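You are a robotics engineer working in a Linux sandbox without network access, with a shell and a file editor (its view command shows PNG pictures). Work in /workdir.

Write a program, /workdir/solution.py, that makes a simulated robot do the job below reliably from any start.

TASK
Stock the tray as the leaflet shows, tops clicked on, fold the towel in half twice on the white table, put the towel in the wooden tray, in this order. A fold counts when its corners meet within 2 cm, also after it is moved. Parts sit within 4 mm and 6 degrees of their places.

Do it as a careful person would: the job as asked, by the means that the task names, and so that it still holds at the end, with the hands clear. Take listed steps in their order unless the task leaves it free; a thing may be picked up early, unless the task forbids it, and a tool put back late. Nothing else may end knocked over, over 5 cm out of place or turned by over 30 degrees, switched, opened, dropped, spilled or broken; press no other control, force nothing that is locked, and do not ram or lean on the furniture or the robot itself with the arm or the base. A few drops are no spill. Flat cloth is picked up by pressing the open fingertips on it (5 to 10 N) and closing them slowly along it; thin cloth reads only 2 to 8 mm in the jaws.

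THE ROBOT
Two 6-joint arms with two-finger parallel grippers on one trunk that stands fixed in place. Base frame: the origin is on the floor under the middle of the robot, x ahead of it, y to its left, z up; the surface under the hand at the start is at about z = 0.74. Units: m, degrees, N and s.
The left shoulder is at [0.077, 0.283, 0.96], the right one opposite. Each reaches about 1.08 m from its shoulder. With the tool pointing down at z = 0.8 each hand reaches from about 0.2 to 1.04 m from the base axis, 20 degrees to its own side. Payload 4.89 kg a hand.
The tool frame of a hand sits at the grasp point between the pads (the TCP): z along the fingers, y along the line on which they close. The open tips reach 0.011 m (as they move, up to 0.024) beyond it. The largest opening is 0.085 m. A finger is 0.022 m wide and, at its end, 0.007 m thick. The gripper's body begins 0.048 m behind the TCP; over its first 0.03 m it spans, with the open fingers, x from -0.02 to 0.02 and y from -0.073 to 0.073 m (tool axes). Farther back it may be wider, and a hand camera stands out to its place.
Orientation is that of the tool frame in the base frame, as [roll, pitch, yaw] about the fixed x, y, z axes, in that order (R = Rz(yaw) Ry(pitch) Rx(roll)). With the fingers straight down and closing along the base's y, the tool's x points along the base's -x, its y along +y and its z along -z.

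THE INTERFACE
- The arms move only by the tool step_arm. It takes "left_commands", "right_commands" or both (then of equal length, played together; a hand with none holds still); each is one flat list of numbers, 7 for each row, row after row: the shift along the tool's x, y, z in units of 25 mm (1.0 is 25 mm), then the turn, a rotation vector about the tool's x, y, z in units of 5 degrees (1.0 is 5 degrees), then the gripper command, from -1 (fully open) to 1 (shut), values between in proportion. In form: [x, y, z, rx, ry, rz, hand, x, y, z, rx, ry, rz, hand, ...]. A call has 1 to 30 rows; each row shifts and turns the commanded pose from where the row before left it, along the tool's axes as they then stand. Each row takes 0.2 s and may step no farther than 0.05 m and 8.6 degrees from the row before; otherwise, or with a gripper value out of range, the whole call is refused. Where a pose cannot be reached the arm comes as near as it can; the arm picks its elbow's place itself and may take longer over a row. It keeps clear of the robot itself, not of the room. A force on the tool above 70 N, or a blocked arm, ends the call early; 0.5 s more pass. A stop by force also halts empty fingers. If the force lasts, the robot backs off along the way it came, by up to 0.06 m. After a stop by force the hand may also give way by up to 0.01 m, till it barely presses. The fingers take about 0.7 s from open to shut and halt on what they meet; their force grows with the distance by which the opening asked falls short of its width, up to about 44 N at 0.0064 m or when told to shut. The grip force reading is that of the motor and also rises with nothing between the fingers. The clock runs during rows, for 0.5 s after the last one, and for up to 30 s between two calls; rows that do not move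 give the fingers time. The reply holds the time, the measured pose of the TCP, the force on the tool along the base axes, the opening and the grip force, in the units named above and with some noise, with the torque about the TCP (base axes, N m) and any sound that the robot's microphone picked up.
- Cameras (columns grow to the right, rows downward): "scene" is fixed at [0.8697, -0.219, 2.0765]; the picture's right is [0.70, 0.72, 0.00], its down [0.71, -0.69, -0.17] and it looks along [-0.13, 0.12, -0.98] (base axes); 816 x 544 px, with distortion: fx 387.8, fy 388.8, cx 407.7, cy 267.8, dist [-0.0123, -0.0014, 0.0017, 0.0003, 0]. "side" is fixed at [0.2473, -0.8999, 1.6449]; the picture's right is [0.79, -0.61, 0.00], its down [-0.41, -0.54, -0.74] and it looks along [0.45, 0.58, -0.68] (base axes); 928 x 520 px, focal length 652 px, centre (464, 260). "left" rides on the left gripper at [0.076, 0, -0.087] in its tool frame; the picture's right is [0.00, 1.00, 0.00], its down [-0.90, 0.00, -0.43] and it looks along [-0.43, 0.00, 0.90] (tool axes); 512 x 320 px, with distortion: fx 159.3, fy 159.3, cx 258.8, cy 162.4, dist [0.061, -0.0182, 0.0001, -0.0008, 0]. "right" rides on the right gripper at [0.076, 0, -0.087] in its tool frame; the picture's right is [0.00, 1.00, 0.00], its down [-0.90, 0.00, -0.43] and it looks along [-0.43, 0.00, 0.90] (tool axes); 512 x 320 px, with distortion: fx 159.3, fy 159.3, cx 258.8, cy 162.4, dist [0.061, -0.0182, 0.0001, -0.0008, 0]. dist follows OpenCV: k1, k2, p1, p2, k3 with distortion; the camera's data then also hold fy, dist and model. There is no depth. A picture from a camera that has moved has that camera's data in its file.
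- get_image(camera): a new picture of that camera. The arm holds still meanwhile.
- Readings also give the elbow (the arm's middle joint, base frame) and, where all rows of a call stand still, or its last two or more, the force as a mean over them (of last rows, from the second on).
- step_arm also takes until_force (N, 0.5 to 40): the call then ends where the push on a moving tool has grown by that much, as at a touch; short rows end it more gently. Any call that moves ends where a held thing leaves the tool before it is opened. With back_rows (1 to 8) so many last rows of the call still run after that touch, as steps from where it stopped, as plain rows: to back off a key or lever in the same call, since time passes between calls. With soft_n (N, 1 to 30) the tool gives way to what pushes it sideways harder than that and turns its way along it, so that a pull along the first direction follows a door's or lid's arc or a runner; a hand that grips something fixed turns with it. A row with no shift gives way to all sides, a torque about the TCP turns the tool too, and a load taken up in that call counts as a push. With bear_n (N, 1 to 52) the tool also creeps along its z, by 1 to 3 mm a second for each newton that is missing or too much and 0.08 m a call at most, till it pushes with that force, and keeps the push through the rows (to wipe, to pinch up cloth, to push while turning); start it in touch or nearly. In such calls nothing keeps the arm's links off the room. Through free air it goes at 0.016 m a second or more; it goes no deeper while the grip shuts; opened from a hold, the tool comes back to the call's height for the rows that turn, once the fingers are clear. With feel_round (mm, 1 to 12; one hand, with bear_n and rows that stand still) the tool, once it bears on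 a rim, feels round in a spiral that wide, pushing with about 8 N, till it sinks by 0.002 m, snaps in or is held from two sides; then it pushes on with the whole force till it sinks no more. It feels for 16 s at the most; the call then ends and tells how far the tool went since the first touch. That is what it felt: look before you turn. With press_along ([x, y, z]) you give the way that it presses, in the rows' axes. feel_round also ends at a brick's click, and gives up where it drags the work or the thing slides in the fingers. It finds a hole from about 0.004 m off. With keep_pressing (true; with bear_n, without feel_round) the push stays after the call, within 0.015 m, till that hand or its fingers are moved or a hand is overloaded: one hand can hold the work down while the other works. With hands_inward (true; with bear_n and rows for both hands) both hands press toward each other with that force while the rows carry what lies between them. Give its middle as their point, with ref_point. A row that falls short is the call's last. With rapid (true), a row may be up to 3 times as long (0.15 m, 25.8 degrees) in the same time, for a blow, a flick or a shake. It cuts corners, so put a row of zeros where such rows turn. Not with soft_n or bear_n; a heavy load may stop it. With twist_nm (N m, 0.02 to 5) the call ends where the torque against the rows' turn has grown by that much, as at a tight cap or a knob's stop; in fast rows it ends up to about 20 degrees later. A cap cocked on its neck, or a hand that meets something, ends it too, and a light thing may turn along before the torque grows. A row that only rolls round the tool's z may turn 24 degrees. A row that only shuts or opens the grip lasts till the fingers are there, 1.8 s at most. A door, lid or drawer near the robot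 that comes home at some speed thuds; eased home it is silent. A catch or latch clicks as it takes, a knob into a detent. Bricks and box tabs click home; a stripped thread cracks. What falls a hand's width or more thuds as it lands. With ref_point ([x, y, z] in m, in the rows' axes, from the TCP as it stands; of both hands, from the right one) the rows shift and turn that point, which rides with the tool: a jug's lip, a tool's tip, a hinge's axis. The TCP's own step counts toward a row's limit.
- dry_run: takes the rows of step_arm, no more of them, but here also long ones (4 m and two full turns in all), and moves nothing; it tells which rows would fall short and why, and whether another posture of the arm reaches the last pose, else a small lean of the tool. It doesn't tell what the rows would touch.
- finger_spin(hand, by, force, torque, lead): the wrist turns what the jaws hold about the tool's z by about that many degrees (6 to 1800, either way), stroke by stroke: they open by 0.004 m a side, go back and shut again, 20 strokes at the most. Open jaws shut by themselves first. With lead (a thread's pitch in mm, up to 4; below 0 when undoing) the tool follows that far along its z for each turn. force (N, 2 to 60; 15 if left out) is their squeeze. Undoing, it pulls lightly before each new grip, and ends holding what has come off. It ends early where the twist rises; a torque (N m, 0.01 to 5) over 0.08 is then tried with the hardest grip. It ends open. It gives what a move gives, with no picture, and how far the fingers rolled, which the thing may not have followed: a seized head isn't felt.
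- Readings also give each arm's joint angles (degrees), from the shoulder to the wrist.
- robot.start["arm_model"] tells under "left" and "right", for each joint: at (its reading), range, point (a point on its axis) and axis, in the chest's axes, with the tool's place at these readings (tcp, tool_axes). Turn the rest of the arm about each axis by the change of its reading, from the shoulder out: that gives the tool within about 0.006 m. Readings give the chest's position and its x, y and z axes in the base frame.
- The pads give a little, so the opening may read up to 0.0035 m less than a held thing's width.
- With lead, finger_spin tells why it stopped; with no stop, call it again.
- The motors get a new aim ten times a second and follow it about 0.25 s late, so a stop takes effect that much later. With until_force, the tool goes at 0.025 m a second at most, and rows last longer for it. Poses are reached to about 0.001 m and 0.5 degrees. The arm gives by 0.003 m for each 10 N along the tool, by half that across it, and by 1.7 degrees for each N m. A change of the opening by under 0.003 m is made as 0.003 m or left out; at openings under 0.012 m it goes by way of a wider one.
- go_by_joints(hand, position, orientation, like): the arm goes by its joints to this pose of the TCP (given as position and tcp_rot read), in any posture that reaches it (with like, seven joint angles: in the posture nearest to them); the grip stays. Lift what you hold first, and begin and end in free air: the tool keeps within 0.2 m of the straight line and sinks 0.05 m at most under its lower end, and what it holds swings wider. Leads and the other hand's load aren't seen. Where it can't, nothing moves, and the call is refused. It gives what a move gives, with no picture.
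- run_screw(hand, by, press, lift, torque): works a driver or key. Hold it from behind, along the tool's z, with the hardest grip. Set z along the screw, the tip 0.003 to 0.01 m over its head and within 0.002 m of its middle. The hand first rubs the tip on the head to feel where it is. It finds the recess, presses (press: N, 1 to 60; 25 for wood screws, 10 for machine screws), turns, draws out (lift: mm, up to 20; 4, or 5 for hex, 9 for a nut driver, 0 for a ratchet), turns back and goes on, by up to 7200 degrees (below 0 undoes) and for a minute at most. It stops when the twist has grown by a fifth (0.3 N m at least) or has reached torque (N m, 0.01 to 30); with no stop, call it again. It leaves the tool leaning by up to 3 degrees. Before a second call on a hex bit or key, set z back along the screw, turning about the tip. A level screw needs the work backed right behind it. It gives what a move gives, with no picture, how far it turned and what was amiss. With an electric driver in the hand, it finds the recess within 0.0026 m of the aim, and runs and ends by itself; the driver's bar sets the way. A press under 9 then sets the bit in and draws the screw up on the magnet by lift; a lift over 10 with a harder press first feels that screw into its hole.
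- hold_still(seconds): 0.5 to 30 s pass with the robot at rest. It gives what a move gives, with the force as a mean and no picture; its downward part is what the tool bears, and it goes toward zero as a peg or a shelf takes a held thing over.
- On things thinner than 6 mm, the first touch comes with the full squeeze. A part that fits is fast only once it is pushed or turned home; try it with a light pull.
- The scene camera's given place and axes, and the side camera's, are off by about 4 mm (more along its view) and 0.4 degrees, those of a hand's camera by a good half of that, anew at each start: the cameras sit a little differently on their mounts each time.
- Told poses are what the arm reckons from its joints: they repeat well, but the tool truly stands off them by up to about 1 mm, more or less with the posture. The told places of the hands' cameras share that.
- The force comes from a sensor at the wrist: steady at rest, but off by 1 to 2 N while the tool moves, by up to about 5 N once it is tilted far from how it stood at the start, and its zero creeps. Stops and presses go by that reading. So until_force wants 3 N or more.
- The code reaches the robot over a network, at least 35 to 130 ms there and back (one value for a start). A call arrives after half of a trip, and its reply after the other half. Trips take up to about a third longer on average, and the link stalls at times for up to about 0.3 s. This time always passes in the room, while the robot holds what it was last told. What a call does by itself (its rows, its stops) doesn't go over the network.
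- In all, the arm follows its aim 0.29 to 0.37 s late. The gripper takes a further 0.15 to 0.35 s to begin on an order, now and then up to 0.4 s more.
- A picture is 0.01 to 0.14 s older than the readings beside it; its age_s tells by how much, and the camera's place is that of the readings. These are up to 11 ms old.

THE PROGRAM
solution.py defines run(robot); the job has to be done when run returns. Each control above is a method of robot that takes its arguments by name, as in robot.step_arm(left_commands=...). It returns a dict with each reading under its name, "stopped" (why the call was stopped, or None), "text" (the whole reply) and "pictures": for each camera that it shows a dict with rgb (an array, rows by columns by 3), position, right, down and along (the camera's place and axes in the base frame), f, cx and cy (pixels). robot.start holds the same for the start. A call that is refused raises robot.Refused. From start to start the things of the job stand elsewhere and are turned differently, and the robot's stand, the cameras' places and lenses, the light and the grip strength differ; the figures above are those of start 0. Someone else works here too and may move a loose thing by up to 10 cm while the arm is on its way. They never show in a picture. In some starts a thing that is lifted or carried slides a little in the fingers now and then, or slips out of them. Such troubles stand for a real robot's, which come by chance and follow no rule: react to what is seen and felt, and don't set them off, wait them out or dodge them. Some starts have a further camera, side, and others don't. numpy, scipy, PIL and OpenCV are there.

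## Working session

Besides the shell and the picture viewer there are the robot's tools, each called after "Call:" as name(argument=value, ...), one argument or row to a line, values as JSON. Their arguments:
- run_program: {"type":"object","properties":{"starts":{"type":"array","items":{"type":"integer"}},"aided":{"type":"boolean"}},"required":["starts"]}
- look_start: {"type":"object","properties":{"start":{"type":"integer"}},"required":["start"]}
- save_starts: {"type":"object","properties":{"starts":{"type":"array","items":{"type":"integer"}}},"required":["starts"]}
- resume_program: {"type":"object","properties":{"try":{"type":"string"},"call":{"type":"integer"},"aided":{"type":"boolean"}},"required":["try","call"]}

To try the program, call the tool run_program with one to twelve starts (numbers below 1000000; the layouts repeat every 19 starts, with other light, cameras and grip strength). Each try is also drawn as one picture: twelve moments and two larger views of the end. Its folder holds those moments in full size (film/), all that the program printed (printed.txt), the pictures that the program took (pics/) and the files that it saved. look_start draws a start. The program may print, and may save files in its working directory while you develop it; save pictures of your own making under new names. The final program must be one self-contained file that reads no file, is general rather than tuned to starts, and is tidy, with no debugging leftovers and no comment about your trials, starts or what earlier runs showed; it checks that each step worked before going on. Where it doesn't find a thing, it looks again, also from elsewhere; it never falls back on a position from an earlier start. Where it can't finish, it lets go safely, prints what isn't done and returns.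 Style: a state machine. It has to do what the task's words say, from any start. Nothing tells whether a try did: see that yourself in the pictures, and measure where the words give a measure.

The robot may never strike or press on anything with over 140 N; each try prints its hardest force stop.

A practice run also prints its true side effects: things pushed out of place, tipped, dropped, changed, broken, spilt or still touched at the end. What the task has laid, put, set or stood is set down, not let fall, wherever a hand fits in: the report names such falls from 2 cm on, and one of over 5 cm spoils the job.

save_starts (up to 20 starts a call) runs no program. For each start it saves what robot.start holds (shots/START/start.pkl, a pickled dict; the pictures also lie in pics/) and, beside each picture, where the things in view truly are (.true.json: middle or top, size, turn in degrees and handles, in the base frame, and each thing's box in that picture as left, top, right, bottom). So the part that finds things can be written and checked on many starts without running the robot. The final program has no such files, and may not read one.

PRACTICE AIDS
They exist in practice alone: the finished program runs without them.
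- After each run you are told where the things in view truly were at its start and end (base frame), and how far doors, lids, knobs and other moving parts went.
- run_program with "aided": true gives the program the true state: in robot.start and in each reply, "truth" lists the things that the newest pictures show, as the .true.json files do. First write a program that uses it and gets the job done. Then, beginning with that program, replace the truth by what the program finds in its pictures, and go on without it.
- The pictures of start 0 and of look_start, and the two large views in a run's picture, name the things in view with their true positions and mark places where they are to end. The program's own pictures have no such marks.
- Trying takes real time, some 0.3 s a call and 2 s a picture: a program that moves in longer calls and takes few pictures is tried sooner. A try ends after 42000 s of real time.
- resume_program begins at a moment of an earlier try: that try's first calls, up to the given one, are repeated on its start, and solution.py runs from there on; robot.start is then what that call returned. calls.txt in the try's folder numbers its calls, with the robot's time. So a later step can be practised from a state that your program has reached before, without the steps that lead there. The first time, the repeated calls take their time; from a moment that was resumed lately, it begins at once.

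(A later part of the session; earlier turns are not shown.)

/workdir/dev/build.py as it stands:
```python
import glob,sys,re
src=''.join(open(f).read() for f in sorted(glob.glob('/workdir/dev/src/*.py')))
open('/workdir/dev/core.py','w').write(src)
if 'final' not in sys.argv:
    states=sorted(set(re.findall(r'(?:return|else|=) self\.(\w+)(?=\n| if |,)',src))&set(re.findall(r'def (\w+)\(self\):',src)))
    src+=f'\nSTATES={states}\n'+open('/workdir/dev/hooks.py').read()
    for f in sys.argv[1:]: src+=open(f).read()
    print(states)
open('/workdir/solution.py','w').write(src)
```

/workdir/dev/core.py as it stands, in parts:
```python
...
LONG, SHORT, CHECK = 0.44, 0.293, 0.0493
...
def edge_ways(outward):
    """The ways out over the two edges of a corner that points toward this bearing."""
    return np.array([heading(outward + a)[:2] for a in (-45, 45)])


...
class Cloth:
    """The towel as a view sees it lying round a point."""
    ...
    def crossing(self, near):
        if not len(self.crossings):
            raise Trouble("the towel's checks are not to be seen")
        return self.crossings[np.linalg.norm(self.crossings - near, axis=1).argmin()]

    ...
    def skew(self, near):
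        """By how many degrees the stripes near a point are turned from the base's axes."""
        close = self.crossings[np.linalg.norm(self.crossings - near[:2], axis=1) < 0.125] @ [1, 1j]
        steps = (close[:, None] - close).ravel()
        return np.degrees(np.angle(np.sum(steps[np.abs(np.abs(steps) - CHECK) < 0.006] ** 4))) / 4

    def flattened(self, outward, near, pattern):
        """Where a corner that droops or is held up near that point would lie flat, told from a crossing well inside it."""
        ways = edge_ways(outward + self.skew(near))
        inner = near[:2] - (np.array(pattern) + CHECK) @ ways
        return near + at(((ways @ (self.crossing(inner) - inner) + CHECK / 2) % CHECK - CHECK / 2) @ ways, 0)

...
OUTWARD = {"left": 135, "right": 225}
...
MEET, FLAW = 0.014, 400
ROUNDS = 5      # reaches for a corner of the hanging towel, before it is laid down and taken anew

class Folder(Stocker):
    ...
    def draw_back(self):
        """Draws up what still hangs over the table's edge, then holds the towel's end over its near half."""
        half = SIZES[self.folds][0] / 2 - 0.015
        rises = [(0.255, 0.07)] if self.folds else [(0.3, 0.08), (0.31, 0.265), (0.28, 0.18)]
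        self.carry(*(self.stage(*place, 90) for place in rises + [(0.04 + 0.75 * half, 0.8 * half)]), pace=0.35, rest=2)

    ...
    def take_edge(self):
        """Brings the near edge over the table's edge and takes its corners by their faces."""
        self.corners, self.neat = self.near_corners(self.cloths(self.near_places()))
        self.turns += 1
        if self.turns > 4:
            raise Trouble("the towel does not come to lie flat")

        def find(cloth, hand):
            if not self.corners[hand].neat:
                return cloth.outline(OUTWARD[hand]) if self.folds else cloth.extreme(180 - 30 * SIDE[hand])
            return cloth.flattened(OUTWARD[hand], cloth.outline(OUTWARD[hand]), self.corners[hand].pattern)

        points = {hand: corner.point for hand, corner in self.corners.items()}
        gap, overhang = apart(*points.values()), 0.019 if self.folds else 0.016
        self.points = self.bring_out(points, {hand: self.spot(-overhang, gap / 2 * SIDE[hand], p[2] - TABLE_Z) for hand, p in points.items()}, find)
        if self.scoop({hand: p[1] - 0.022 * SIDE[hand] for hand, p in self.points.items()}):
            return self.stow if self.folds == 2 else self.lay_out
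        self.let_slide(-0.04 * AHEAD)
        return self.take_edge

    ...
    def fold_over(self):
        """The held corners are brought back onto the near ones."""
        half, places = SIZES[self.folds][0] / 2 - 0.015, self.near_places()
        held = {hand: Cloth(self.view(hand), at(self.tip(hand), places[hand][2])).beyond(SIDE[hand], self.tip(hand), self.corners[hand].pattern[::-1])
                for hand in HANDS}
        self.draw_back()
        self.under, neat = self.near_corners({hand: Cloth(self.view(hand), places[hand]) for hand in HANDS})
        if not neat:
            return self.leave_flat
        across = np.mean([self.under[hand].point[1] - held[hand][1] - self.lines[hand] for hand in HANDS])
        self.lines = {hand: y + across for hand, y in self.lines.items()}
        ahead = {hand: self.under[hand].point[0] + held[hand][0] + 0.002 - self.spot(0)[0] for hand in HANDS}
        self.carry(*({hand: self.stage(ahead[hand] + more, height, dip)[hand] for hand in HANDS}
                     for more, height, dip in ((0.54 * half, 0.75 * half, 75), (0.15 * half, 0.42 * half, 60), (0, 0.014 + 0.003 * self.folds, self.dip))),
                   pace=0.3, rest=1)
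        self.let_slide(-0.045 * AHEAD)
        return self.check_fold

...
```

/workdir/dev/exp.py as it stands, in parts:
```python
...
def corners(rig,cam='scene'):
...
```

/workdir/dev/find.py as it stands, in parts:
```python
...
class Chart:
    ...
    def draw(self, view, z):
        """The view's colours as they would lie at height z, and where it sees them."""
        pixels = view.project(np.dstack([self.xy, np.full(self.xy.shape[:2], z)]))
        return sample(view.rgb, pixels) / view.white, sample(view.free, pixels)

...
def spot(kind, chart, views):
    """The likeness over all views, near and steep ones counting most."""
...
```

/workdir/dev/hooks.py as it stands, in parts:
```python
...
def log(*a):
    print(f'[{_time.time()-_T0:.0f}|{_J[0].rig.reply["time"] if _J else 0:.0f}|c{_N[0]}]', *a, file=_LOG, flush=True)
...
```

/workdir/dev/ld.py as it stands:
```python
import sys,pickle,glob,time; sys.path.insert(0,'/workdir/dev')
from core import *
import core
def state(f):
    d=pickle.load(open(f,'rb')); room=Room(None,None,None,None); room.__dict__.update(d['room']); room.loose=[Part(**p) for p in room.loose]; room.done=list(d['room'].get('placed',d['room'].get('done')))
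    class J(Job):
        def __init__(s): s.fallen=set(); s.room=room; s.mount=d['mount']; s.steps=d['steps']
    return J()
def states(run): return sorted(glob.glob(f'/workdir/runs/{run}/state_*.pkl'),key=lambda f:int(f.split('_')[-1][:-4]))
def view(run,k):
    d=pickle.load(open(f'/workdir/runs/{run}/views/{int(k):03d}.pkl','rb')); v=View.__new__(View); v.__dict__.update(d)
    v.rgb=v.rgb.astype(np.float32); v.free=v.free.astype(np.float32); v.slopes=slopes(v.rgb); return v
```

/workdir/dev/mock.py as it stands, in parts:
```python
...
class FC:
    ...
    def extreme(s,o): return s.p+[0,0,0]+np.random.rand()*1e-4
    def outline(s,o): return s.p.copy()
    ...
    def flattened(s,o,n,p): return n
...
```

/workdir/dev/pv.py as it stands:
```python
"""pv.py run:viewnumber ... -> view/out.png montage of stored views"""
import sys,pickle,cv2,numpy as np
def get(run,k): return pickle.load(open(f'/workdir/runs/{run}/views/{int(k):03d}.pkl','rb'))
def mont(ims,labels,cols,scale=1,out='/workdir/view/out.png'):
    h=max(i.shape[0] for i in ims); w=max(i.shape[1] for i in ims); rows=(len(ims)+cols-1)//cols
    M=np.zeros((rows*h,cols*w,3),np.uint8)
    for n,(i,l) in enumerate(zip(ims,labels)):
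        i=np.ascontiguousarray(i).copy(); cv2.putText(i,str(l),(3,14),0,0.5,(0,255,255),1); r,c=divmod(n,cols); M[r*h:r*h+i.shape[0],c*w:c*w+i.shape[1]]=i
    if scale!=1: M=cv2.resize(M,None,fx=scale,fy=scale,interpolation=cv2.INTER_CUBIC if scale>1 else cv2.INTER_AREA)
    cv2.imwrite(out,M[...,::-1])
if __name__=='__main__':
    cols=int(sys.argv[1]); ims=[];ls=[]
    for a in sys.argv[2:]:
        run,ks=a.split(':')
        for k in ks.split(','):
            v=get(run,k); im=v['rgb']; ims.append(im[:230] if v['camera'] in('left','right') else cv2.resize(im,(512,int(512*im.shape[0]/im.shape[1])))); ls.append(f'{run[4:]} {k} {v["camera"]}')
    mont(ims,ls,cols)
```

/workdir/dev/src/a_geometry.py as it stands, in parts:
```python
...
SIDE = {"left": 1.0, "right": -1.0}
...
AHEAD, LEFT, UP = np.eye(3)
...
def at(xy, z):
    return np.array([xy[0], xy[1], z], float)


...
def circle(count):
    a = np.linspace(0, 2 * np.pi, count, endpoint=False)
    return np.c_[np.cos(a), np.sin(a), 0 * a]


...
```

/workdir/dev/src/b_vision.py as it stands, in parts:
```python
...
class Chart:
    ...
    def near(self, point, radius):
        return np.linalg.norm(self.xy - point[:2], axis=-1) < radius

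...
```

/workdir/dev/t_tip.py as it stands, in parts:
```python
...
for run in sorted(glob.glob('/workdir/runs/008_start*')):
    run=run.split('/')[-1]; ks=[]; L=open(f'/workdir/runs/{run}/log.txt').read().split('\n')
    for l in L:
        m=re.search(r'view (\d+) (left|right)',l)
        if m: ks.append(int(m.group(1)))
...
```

View /workdir/view/out.png

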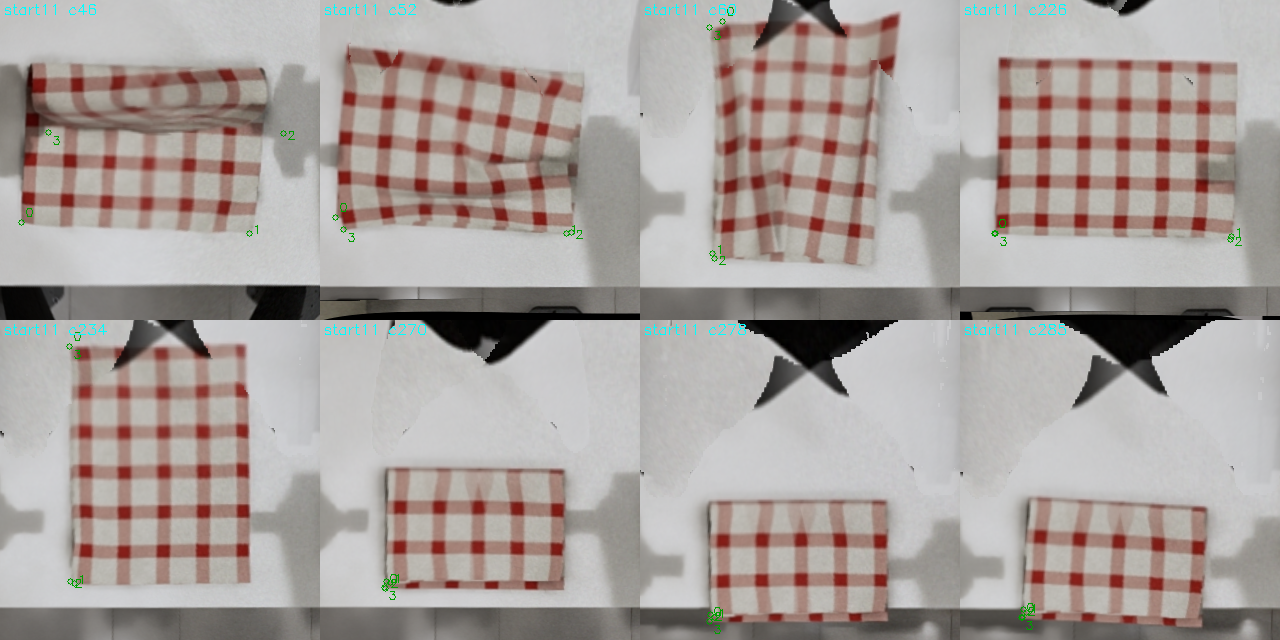

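```bash
cd /workdir && cat > dev/cx.py <<'E'
"""cx.py run:view:x,y ... -> crossings drawn"""
import sys; sys.path.insert(0,'/workdir/dev')
from ld import *
import pv
ims=[];ls=[]
for a in sys.argv[1:]:
    run,k,xy=a.split(':'); v=view(run,k); p=at(np.array(eval(xy))/1000,.741); c=Cloth(v,p,.2)
    col,_=c.chart.draw(v,.741); im=np.ascontiguousarray(np.uint8(np.clip(col*200,0,255)))
    for q in (c.crossings-c.chart.low)/.001: cv2.circle(im,(int(q[1]),int(q[0])),3,(0,255,0),-1)
    ims.append(im[::-1,::-1][:260]); ls.append(f'{k} skew {c.skew(p):.1f}')
pv.mont(ims,ls,3)
E
grep "view" runs/022_start11/log.txt | head -8; python dev/cx.py 022_start11:5:468,113 022_start11:7:468,113 022_start11:8:468,-180
```

```text
[104|775|c8]     view 1 scene
[135|782|c12]     view 2 scene
[139|784|c14]     view 3 left
[139|784|c15]     view 4 right
[164|795|c21]     view 5 left
[165|795|c22]     view 6 right
[188|804|c28]     view 7 left
[189|804|c29]     view 8 right
```

View /workdir/view/out.png

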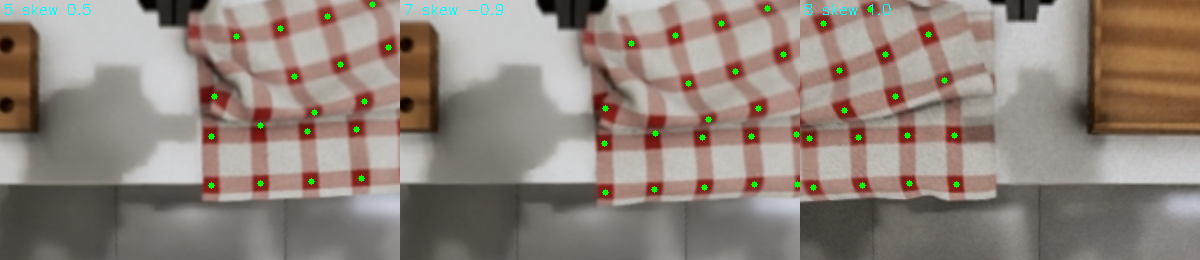

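```bash
cd /workdir && cat > dev/t_flat.py <<'E'
import sys,re; sys.path.insert(0,'/workdir/dev')
from ld import *
def med(c,outward,near,pattern,R=.08):
    ways=edge_ways(outward+c.skew(near)); inner=near[:2]-(np.array(pattern)+CHECK)@ways
    cs=c.crossings[np.linalg.norm(c.crossings-c.crossing(inner),axis=1)<R]
    return near+at(np.median(((cs-inner)@ways.T+CHECK/2)%CHECK-CHECK/2,axis=0)@ways,0)
for run in sorted(glob.glob('/workdir/runs/017_*'))+['/workdir/runs/022_start11']:
    run=run.split('/')[-1]; last={}; pat={}; out=[]; kind=''
    for l in open(f'/workdir/runs/{run}/log.txt'):
        m=re.search(r'view (\d+) (left|right)',l)
        if m: last[m.group(2)]=int(m.group(1))
        m=re.search(r'corner (135|225) \[.*?\] \((.*?)\)',l)
        if m: pat[int(m.group(1))]=eval(m.group(2)); kind='1'
        m=re.search(r'stacked (135|225) \[.*?\] \[(.*?)\]',l)
        if m: pat[int(m.group(1))]=tuple(np.array(eval(m.group(2)))/1000); kind='S'
        m=re.search(r'flattened (135|225) (\[.*?\]) near (\[.*?\]) c\d err (\[.*?\])',l)
        if m:
            o=int(m.group(1)); r,near,err=(np.array(eval(m.group(k)))/1000 for k in (2,3,4)); v=view(run,last['left' if o==135 else 'right']); c=Cloth(v,near)
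            t=r-err; 
            if abs(err[1])>.05: continue
            e=state(states(run)[-1]).spot(0)[0]; tx=t[0] if t[0]>e else e-np.hypot(e-t[0],min(t[2]-.741,0))
            out.append(f"{kind}:{(r[0]-tx)*1000:.0f}/{(med(c,o,near,pat[o])[0]-tx)*1000:.0f}/{(near[0]-tx)*1000:.0f}")
    print(run,*out)
E
python dev/t_flat.py; for r in runs/017_* runs/022_*; do grep -B2 -A0 "STATE check_fold" $r/log.txt | grep TRUE | sed "s|^|${r:5} |" | cut -c1-120; done; grep -h "beyond" runs/017_*/log.txt | awk '{print $3,$4}' | tr '\n' ' '
```

```text
017_start0 1:0/-1/-5 1:-11/-10/-3 1:-0/-0/-1 1:-9/-7/-6 1:1/1/2 1:-10/-9/-6 1:0/0/2 1:-10/-8/-7 1:12/13/9 1:-8/-7/-8 1:13/13/11 1:12/12/9 1:13/13/10
017_start11 1:-1/-1/2 1:0/-0/-7 1:-0/-0/-2 1:1/1/2 S:-2/-2/-3 1:0/0/-4 1:1/1/5 1:-0/-0/-0 1:3/2/-1 S:2/2/1 1:3/2/-2 1:2/2/-1 1:3/3/-1 1:2/2/-0 1:-2/-1/-3 S:-2/-1/-3 S:-1/-1/0
017_start14
017_start15 1:2/2/5 1:-2/-2/-5 1:4/2/5 1:1/1/-1 S:-1/-0/0 1:3/2/3 1:0/0/-1 1:3/2/0 1:0/1/2
017_start17
017_start18 1:-7/-7/1 1:-4/-4/-6 1:-6/-6/-2 1:-1/-1/-3 1:21/21/15 1:20/20/15 1:30/31/34 1:31/31/34 1:30/31/35 1:31/31/35 1:-0/-0/1 1:-1/-0/0 1:1/2/-1 1:1/1/-2 1:1/1/-1 1:1/2/1 1:2/2/-1
017_start2 1:3/3/-1 1:3/3/3 1:3/4/2 1:2/3/1 1:0/1/0 1:4/3/3 1:2/1/-1 S:-4/-4/-1 S:-5/-5/-15 S:-5/-5/-12
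017_start4
017_start5
017_start7
017_start8 1:-1/-1/1 1:0/0/-2 1:-1/-2/-2 1:1/0/0
017_start9 1:0/0/-4 1:-0/-1/4 1:2/1/5 1:3/1/4 S:-1/-1/-4 S:-7/-6/-6
022_start11 1:12/5/0 1:-1/-1/-2 1:12/8/3 1:-1/-1/-3 1:3/2/-2 1:1/1/0 1:-0/1/4 S:-3/-2/-3 S:-11/-12/-7 S:-6/-7/-5 S:-5/-6/-2 S:-5/-6/-4
017_start11 [2926|1183|c556]   TRUE [[43,-167,7],[26,122,2],[28,121,1],[44,-167,1]]
017_start11 [3143|1253|c596]   TRUE [[33,119,11],[30,126,2],[28,124,3],[32,119,6]]
017_start11 [3882|1470|c707]   TRUE [[-17,140,1],[-15,-153,4],[-11,-149,1],[-10,140,1]]
017_start11 [5700|1969|c950]   TRUE [[17,-142,1],[20,156,1],[18,154,2],[16,-139,3]]
017_start11 [5877|2038|c990]   TRUE [[14,96,6],[13,99,4],[17,100,3],[23,94,9]]
017_start15 [2943|1170|c552]   TRUE [[-8,130,1],[10,-165,15],[7,-162,1],[-6,128,0]]
017_start15 [5966|1948|c920]   TRUE [[34,-151,1],[27,138,1],[26,141,6],[34,-152,3]]
017_start2 [3032|1235|c585]   TRUE [[37,160,2],[13,-131,3],[25,-132,1],[39,156,1]]
017_start2 [3260|1309|c625]   TRUE [[27,111,1],[41,111,6],[36,104,4],[27,110,3]]
017_start9 [3359|1276|c595]   TRUE [[60,-145,5],[58,144,1],[64,145,1],[56,-145,2]]
017_start9 [3572|1344|c635]   TRUE [[30,110,7],[24,114,2],[23,107,3],[29,113,6]]
022_start11 [353|851|c52]   TRUE [[87,179,1],[66,-110,1],[68,-116,1],[71,169,1]]
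022_start11 [1574|1218|c226]   TRUE [[66,155,1],[63,-141,1],[59,-139,2],[66,154,3]]
022_start11 [1769|1286|c267]   TRUE [[23,117,2],[30,111,5],[32,115,6],[24,118,1]]
[22, -8] [33, -21] [36, 19] [29, -18] [14, 17] [11, -14] [22, 28] [18, -22] [16, 22] [15, -10] [20, 20] [37, -15] [17, 15] [26, -20] [30, 23] [21, -24] [20, 17] [31, -17] [17, 19] [15, -16] [29, 18] [16, -21] [41, 17] [38, -30] [32, 18] [32, -14] [29, 18] [34, -19] 
```

```bash
cd /workdir && for r in runs/017_*; do grep -E "STATE (spread|lay_out|fold_over)|  corner (135|225)" $r/log.txt | python -c "
import sys,re,pickle,glob
sys.path.insert(0,'dev')
import ld
e=ld.state(ld.states('${r:5}')[-1]).spot(0)[0]*1000
st=None;n=0;out=[]
for l in sys.stdin:
    m=re.search(r'STATE (\w+)',l)
    if m: st=m.group(1);n=0
    else:
        n+=1
        if n<=2: out.append((st[:3]+':' if n==1 else '')+str(round(int(re.search(r'corner \d+ \[(\d+)',l).group(1))-e)))
print('${r:9}',*out)
"; done
```

```text
start0 spr:29 108 spr:115 60
start11 spr:112 52 spr:34 81 spr:146 53 fol:26 39 spr:37 123 fol:-11 -11 spr:165 64 lay:56 33 fol:21 16
start14 spr:117 71
start15 spr:106 58 spr:98 39 fol:-8 10 spr:109 49 fol:27 34
start17 spr:193 99 spr:58 122 spr:60 49
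start18 spr:65 25 lay:-13 -12 spr:116 55 spr:131 137 lay:52 67 lay:77 54 lay:29 20 lay:45 42 lay:75 66 lay:50 30
start2 spr:153 55 lay:32 18 fol:-3 29 spr:65 48 fol:33 21 spr:79 84 spr:138 59
start4 spr:102 74 spr:71 125
start5
start7
start8 spr:59 74 spr:135 62
start9 spr:49 104 spr:63 126 fol:58 55
```

```bash
cd /workdir && python - <<'E'
import sys; sys.path.insert(0,'dev'); from ed import *
sub('f_cloth','''told from a crossing well inside it."""''','''told from the crossings well inside it."""''')
sub('f_cloth','''        return near + at(((ways @ (self.crossing(inner) - inner) + CHECK / 2) % CHECK - CHECK / 2) @ ways, 0)''',
'''        close = self.crossings[np.linalg.norm(self.crossings - self.crossing(inner), axis=1) < 0.08]
        return near + at(np.median(((close - inner) @ ways.T + CHECK / 2) % CHECK - CHECK / 2, axis=0) @ ways, 0)''')
sub('i_towel','[(0.3, 0.08), (0.31, 0.265), (0.28, 0.18)]','[(0.3, 0.08), (0.31, 0.245), (0.31, 0.19)]')
sub('i_towel','held[hand][0] + 0.002 - self.spot(0)[0]','held[hand][0] + CREEP[self.folds] - self.spot(0)[0]')
sub('i_towel','ROUNDS = 5 ','CREEP = (0.002, -0.006)     # how far held corners come forward as they are let go, by the number of folds\nROUNDS = 5 ')
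cut('i_towel','            if not self.corners[hand].neat:','        points = {hand: corner','''            if not self.folds and not self.corners[hand].neat:
                return cloth.extreme(180 - 30 * SIDE[hand])
            seen = cloth.outline(OUTWARD[hand])
            return seen if self.folds else min(seen + 0.003 * AHEAD, cloth.flattened(OUTWARD[hand], seen, self.corners[hand].pattern), key=lambda p: p[0])

''')
E
cat > dev/r.py <<'E'
PATIENCE = 6; _LIMIT[0] = 7000
E
python dev/build.py dev/r.py >/dev/null; python dev/mock.py 7 0 | grep -E "^(spread|leave|lay_o|fold|[0-9]|time)"
```

```text
time 312.6000000000002
spread       l sh -23@0   el 37@7   141@0   nod 73@0   145@0   j5 90@7   102@7   roll 26@0     57@0    d 352@0   things 76@7    table 53@0    arms 54@0    step 5@7
spread       r sh -20@0   el 15@7   138@0   nod 73@0   145@0   j5 78@7   90@7    roll -47@7    -22@0   d 373@0   things 31@0    table 53@0    arms 54@0    step 6@7
leave_flat   l sh 14@0    el 21@7   121@0   nod 84@7   142@0   j5 102@7  106@7   roll 35@0     85@7    d 510@0   things 91@7    table 37@0    arms 152@0   step 9@7
leave_flat   r sh 16@0    el 23@7   119@0   nod 89@7   142@0   j5 73@0   79@0    roll -83@7    -32@0   d 524@0   things 9@0     table 37@7    arms 152@0   step 7@7
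lay_out      l sh -22@0   el 39@7   156@0   nod 77@0   222@0   j5 90@0   105@7   roll 68@0     85@7    d 284@0   things 84@0    table 45@7    arms 119@7   step 17@0
lay_out      r sh -19@0   el 35@7   152@0   nod 79@7   217@0   j5 75@7   93@0    roll -82@7    -63@0   d 310@0   things 9@7     table 45@7    arms 119@7   step 15@0
fold_over    l sh 10@0    el 39@7   152@0   nod 97@7   229@0   j5 86@0   105@7   roll 65@0     85@7    d 301@0   things 102@0   table 24@7    arms 118@7   step 7@0
fold_over    r sh 10@0    el 35@7   153@0   nod 96@7   231@0   j5 75@7   93@0    roll -82@7    -66@0   d 294@0   things 10@7    table 24@7    arms 118@7   step 7@0
```

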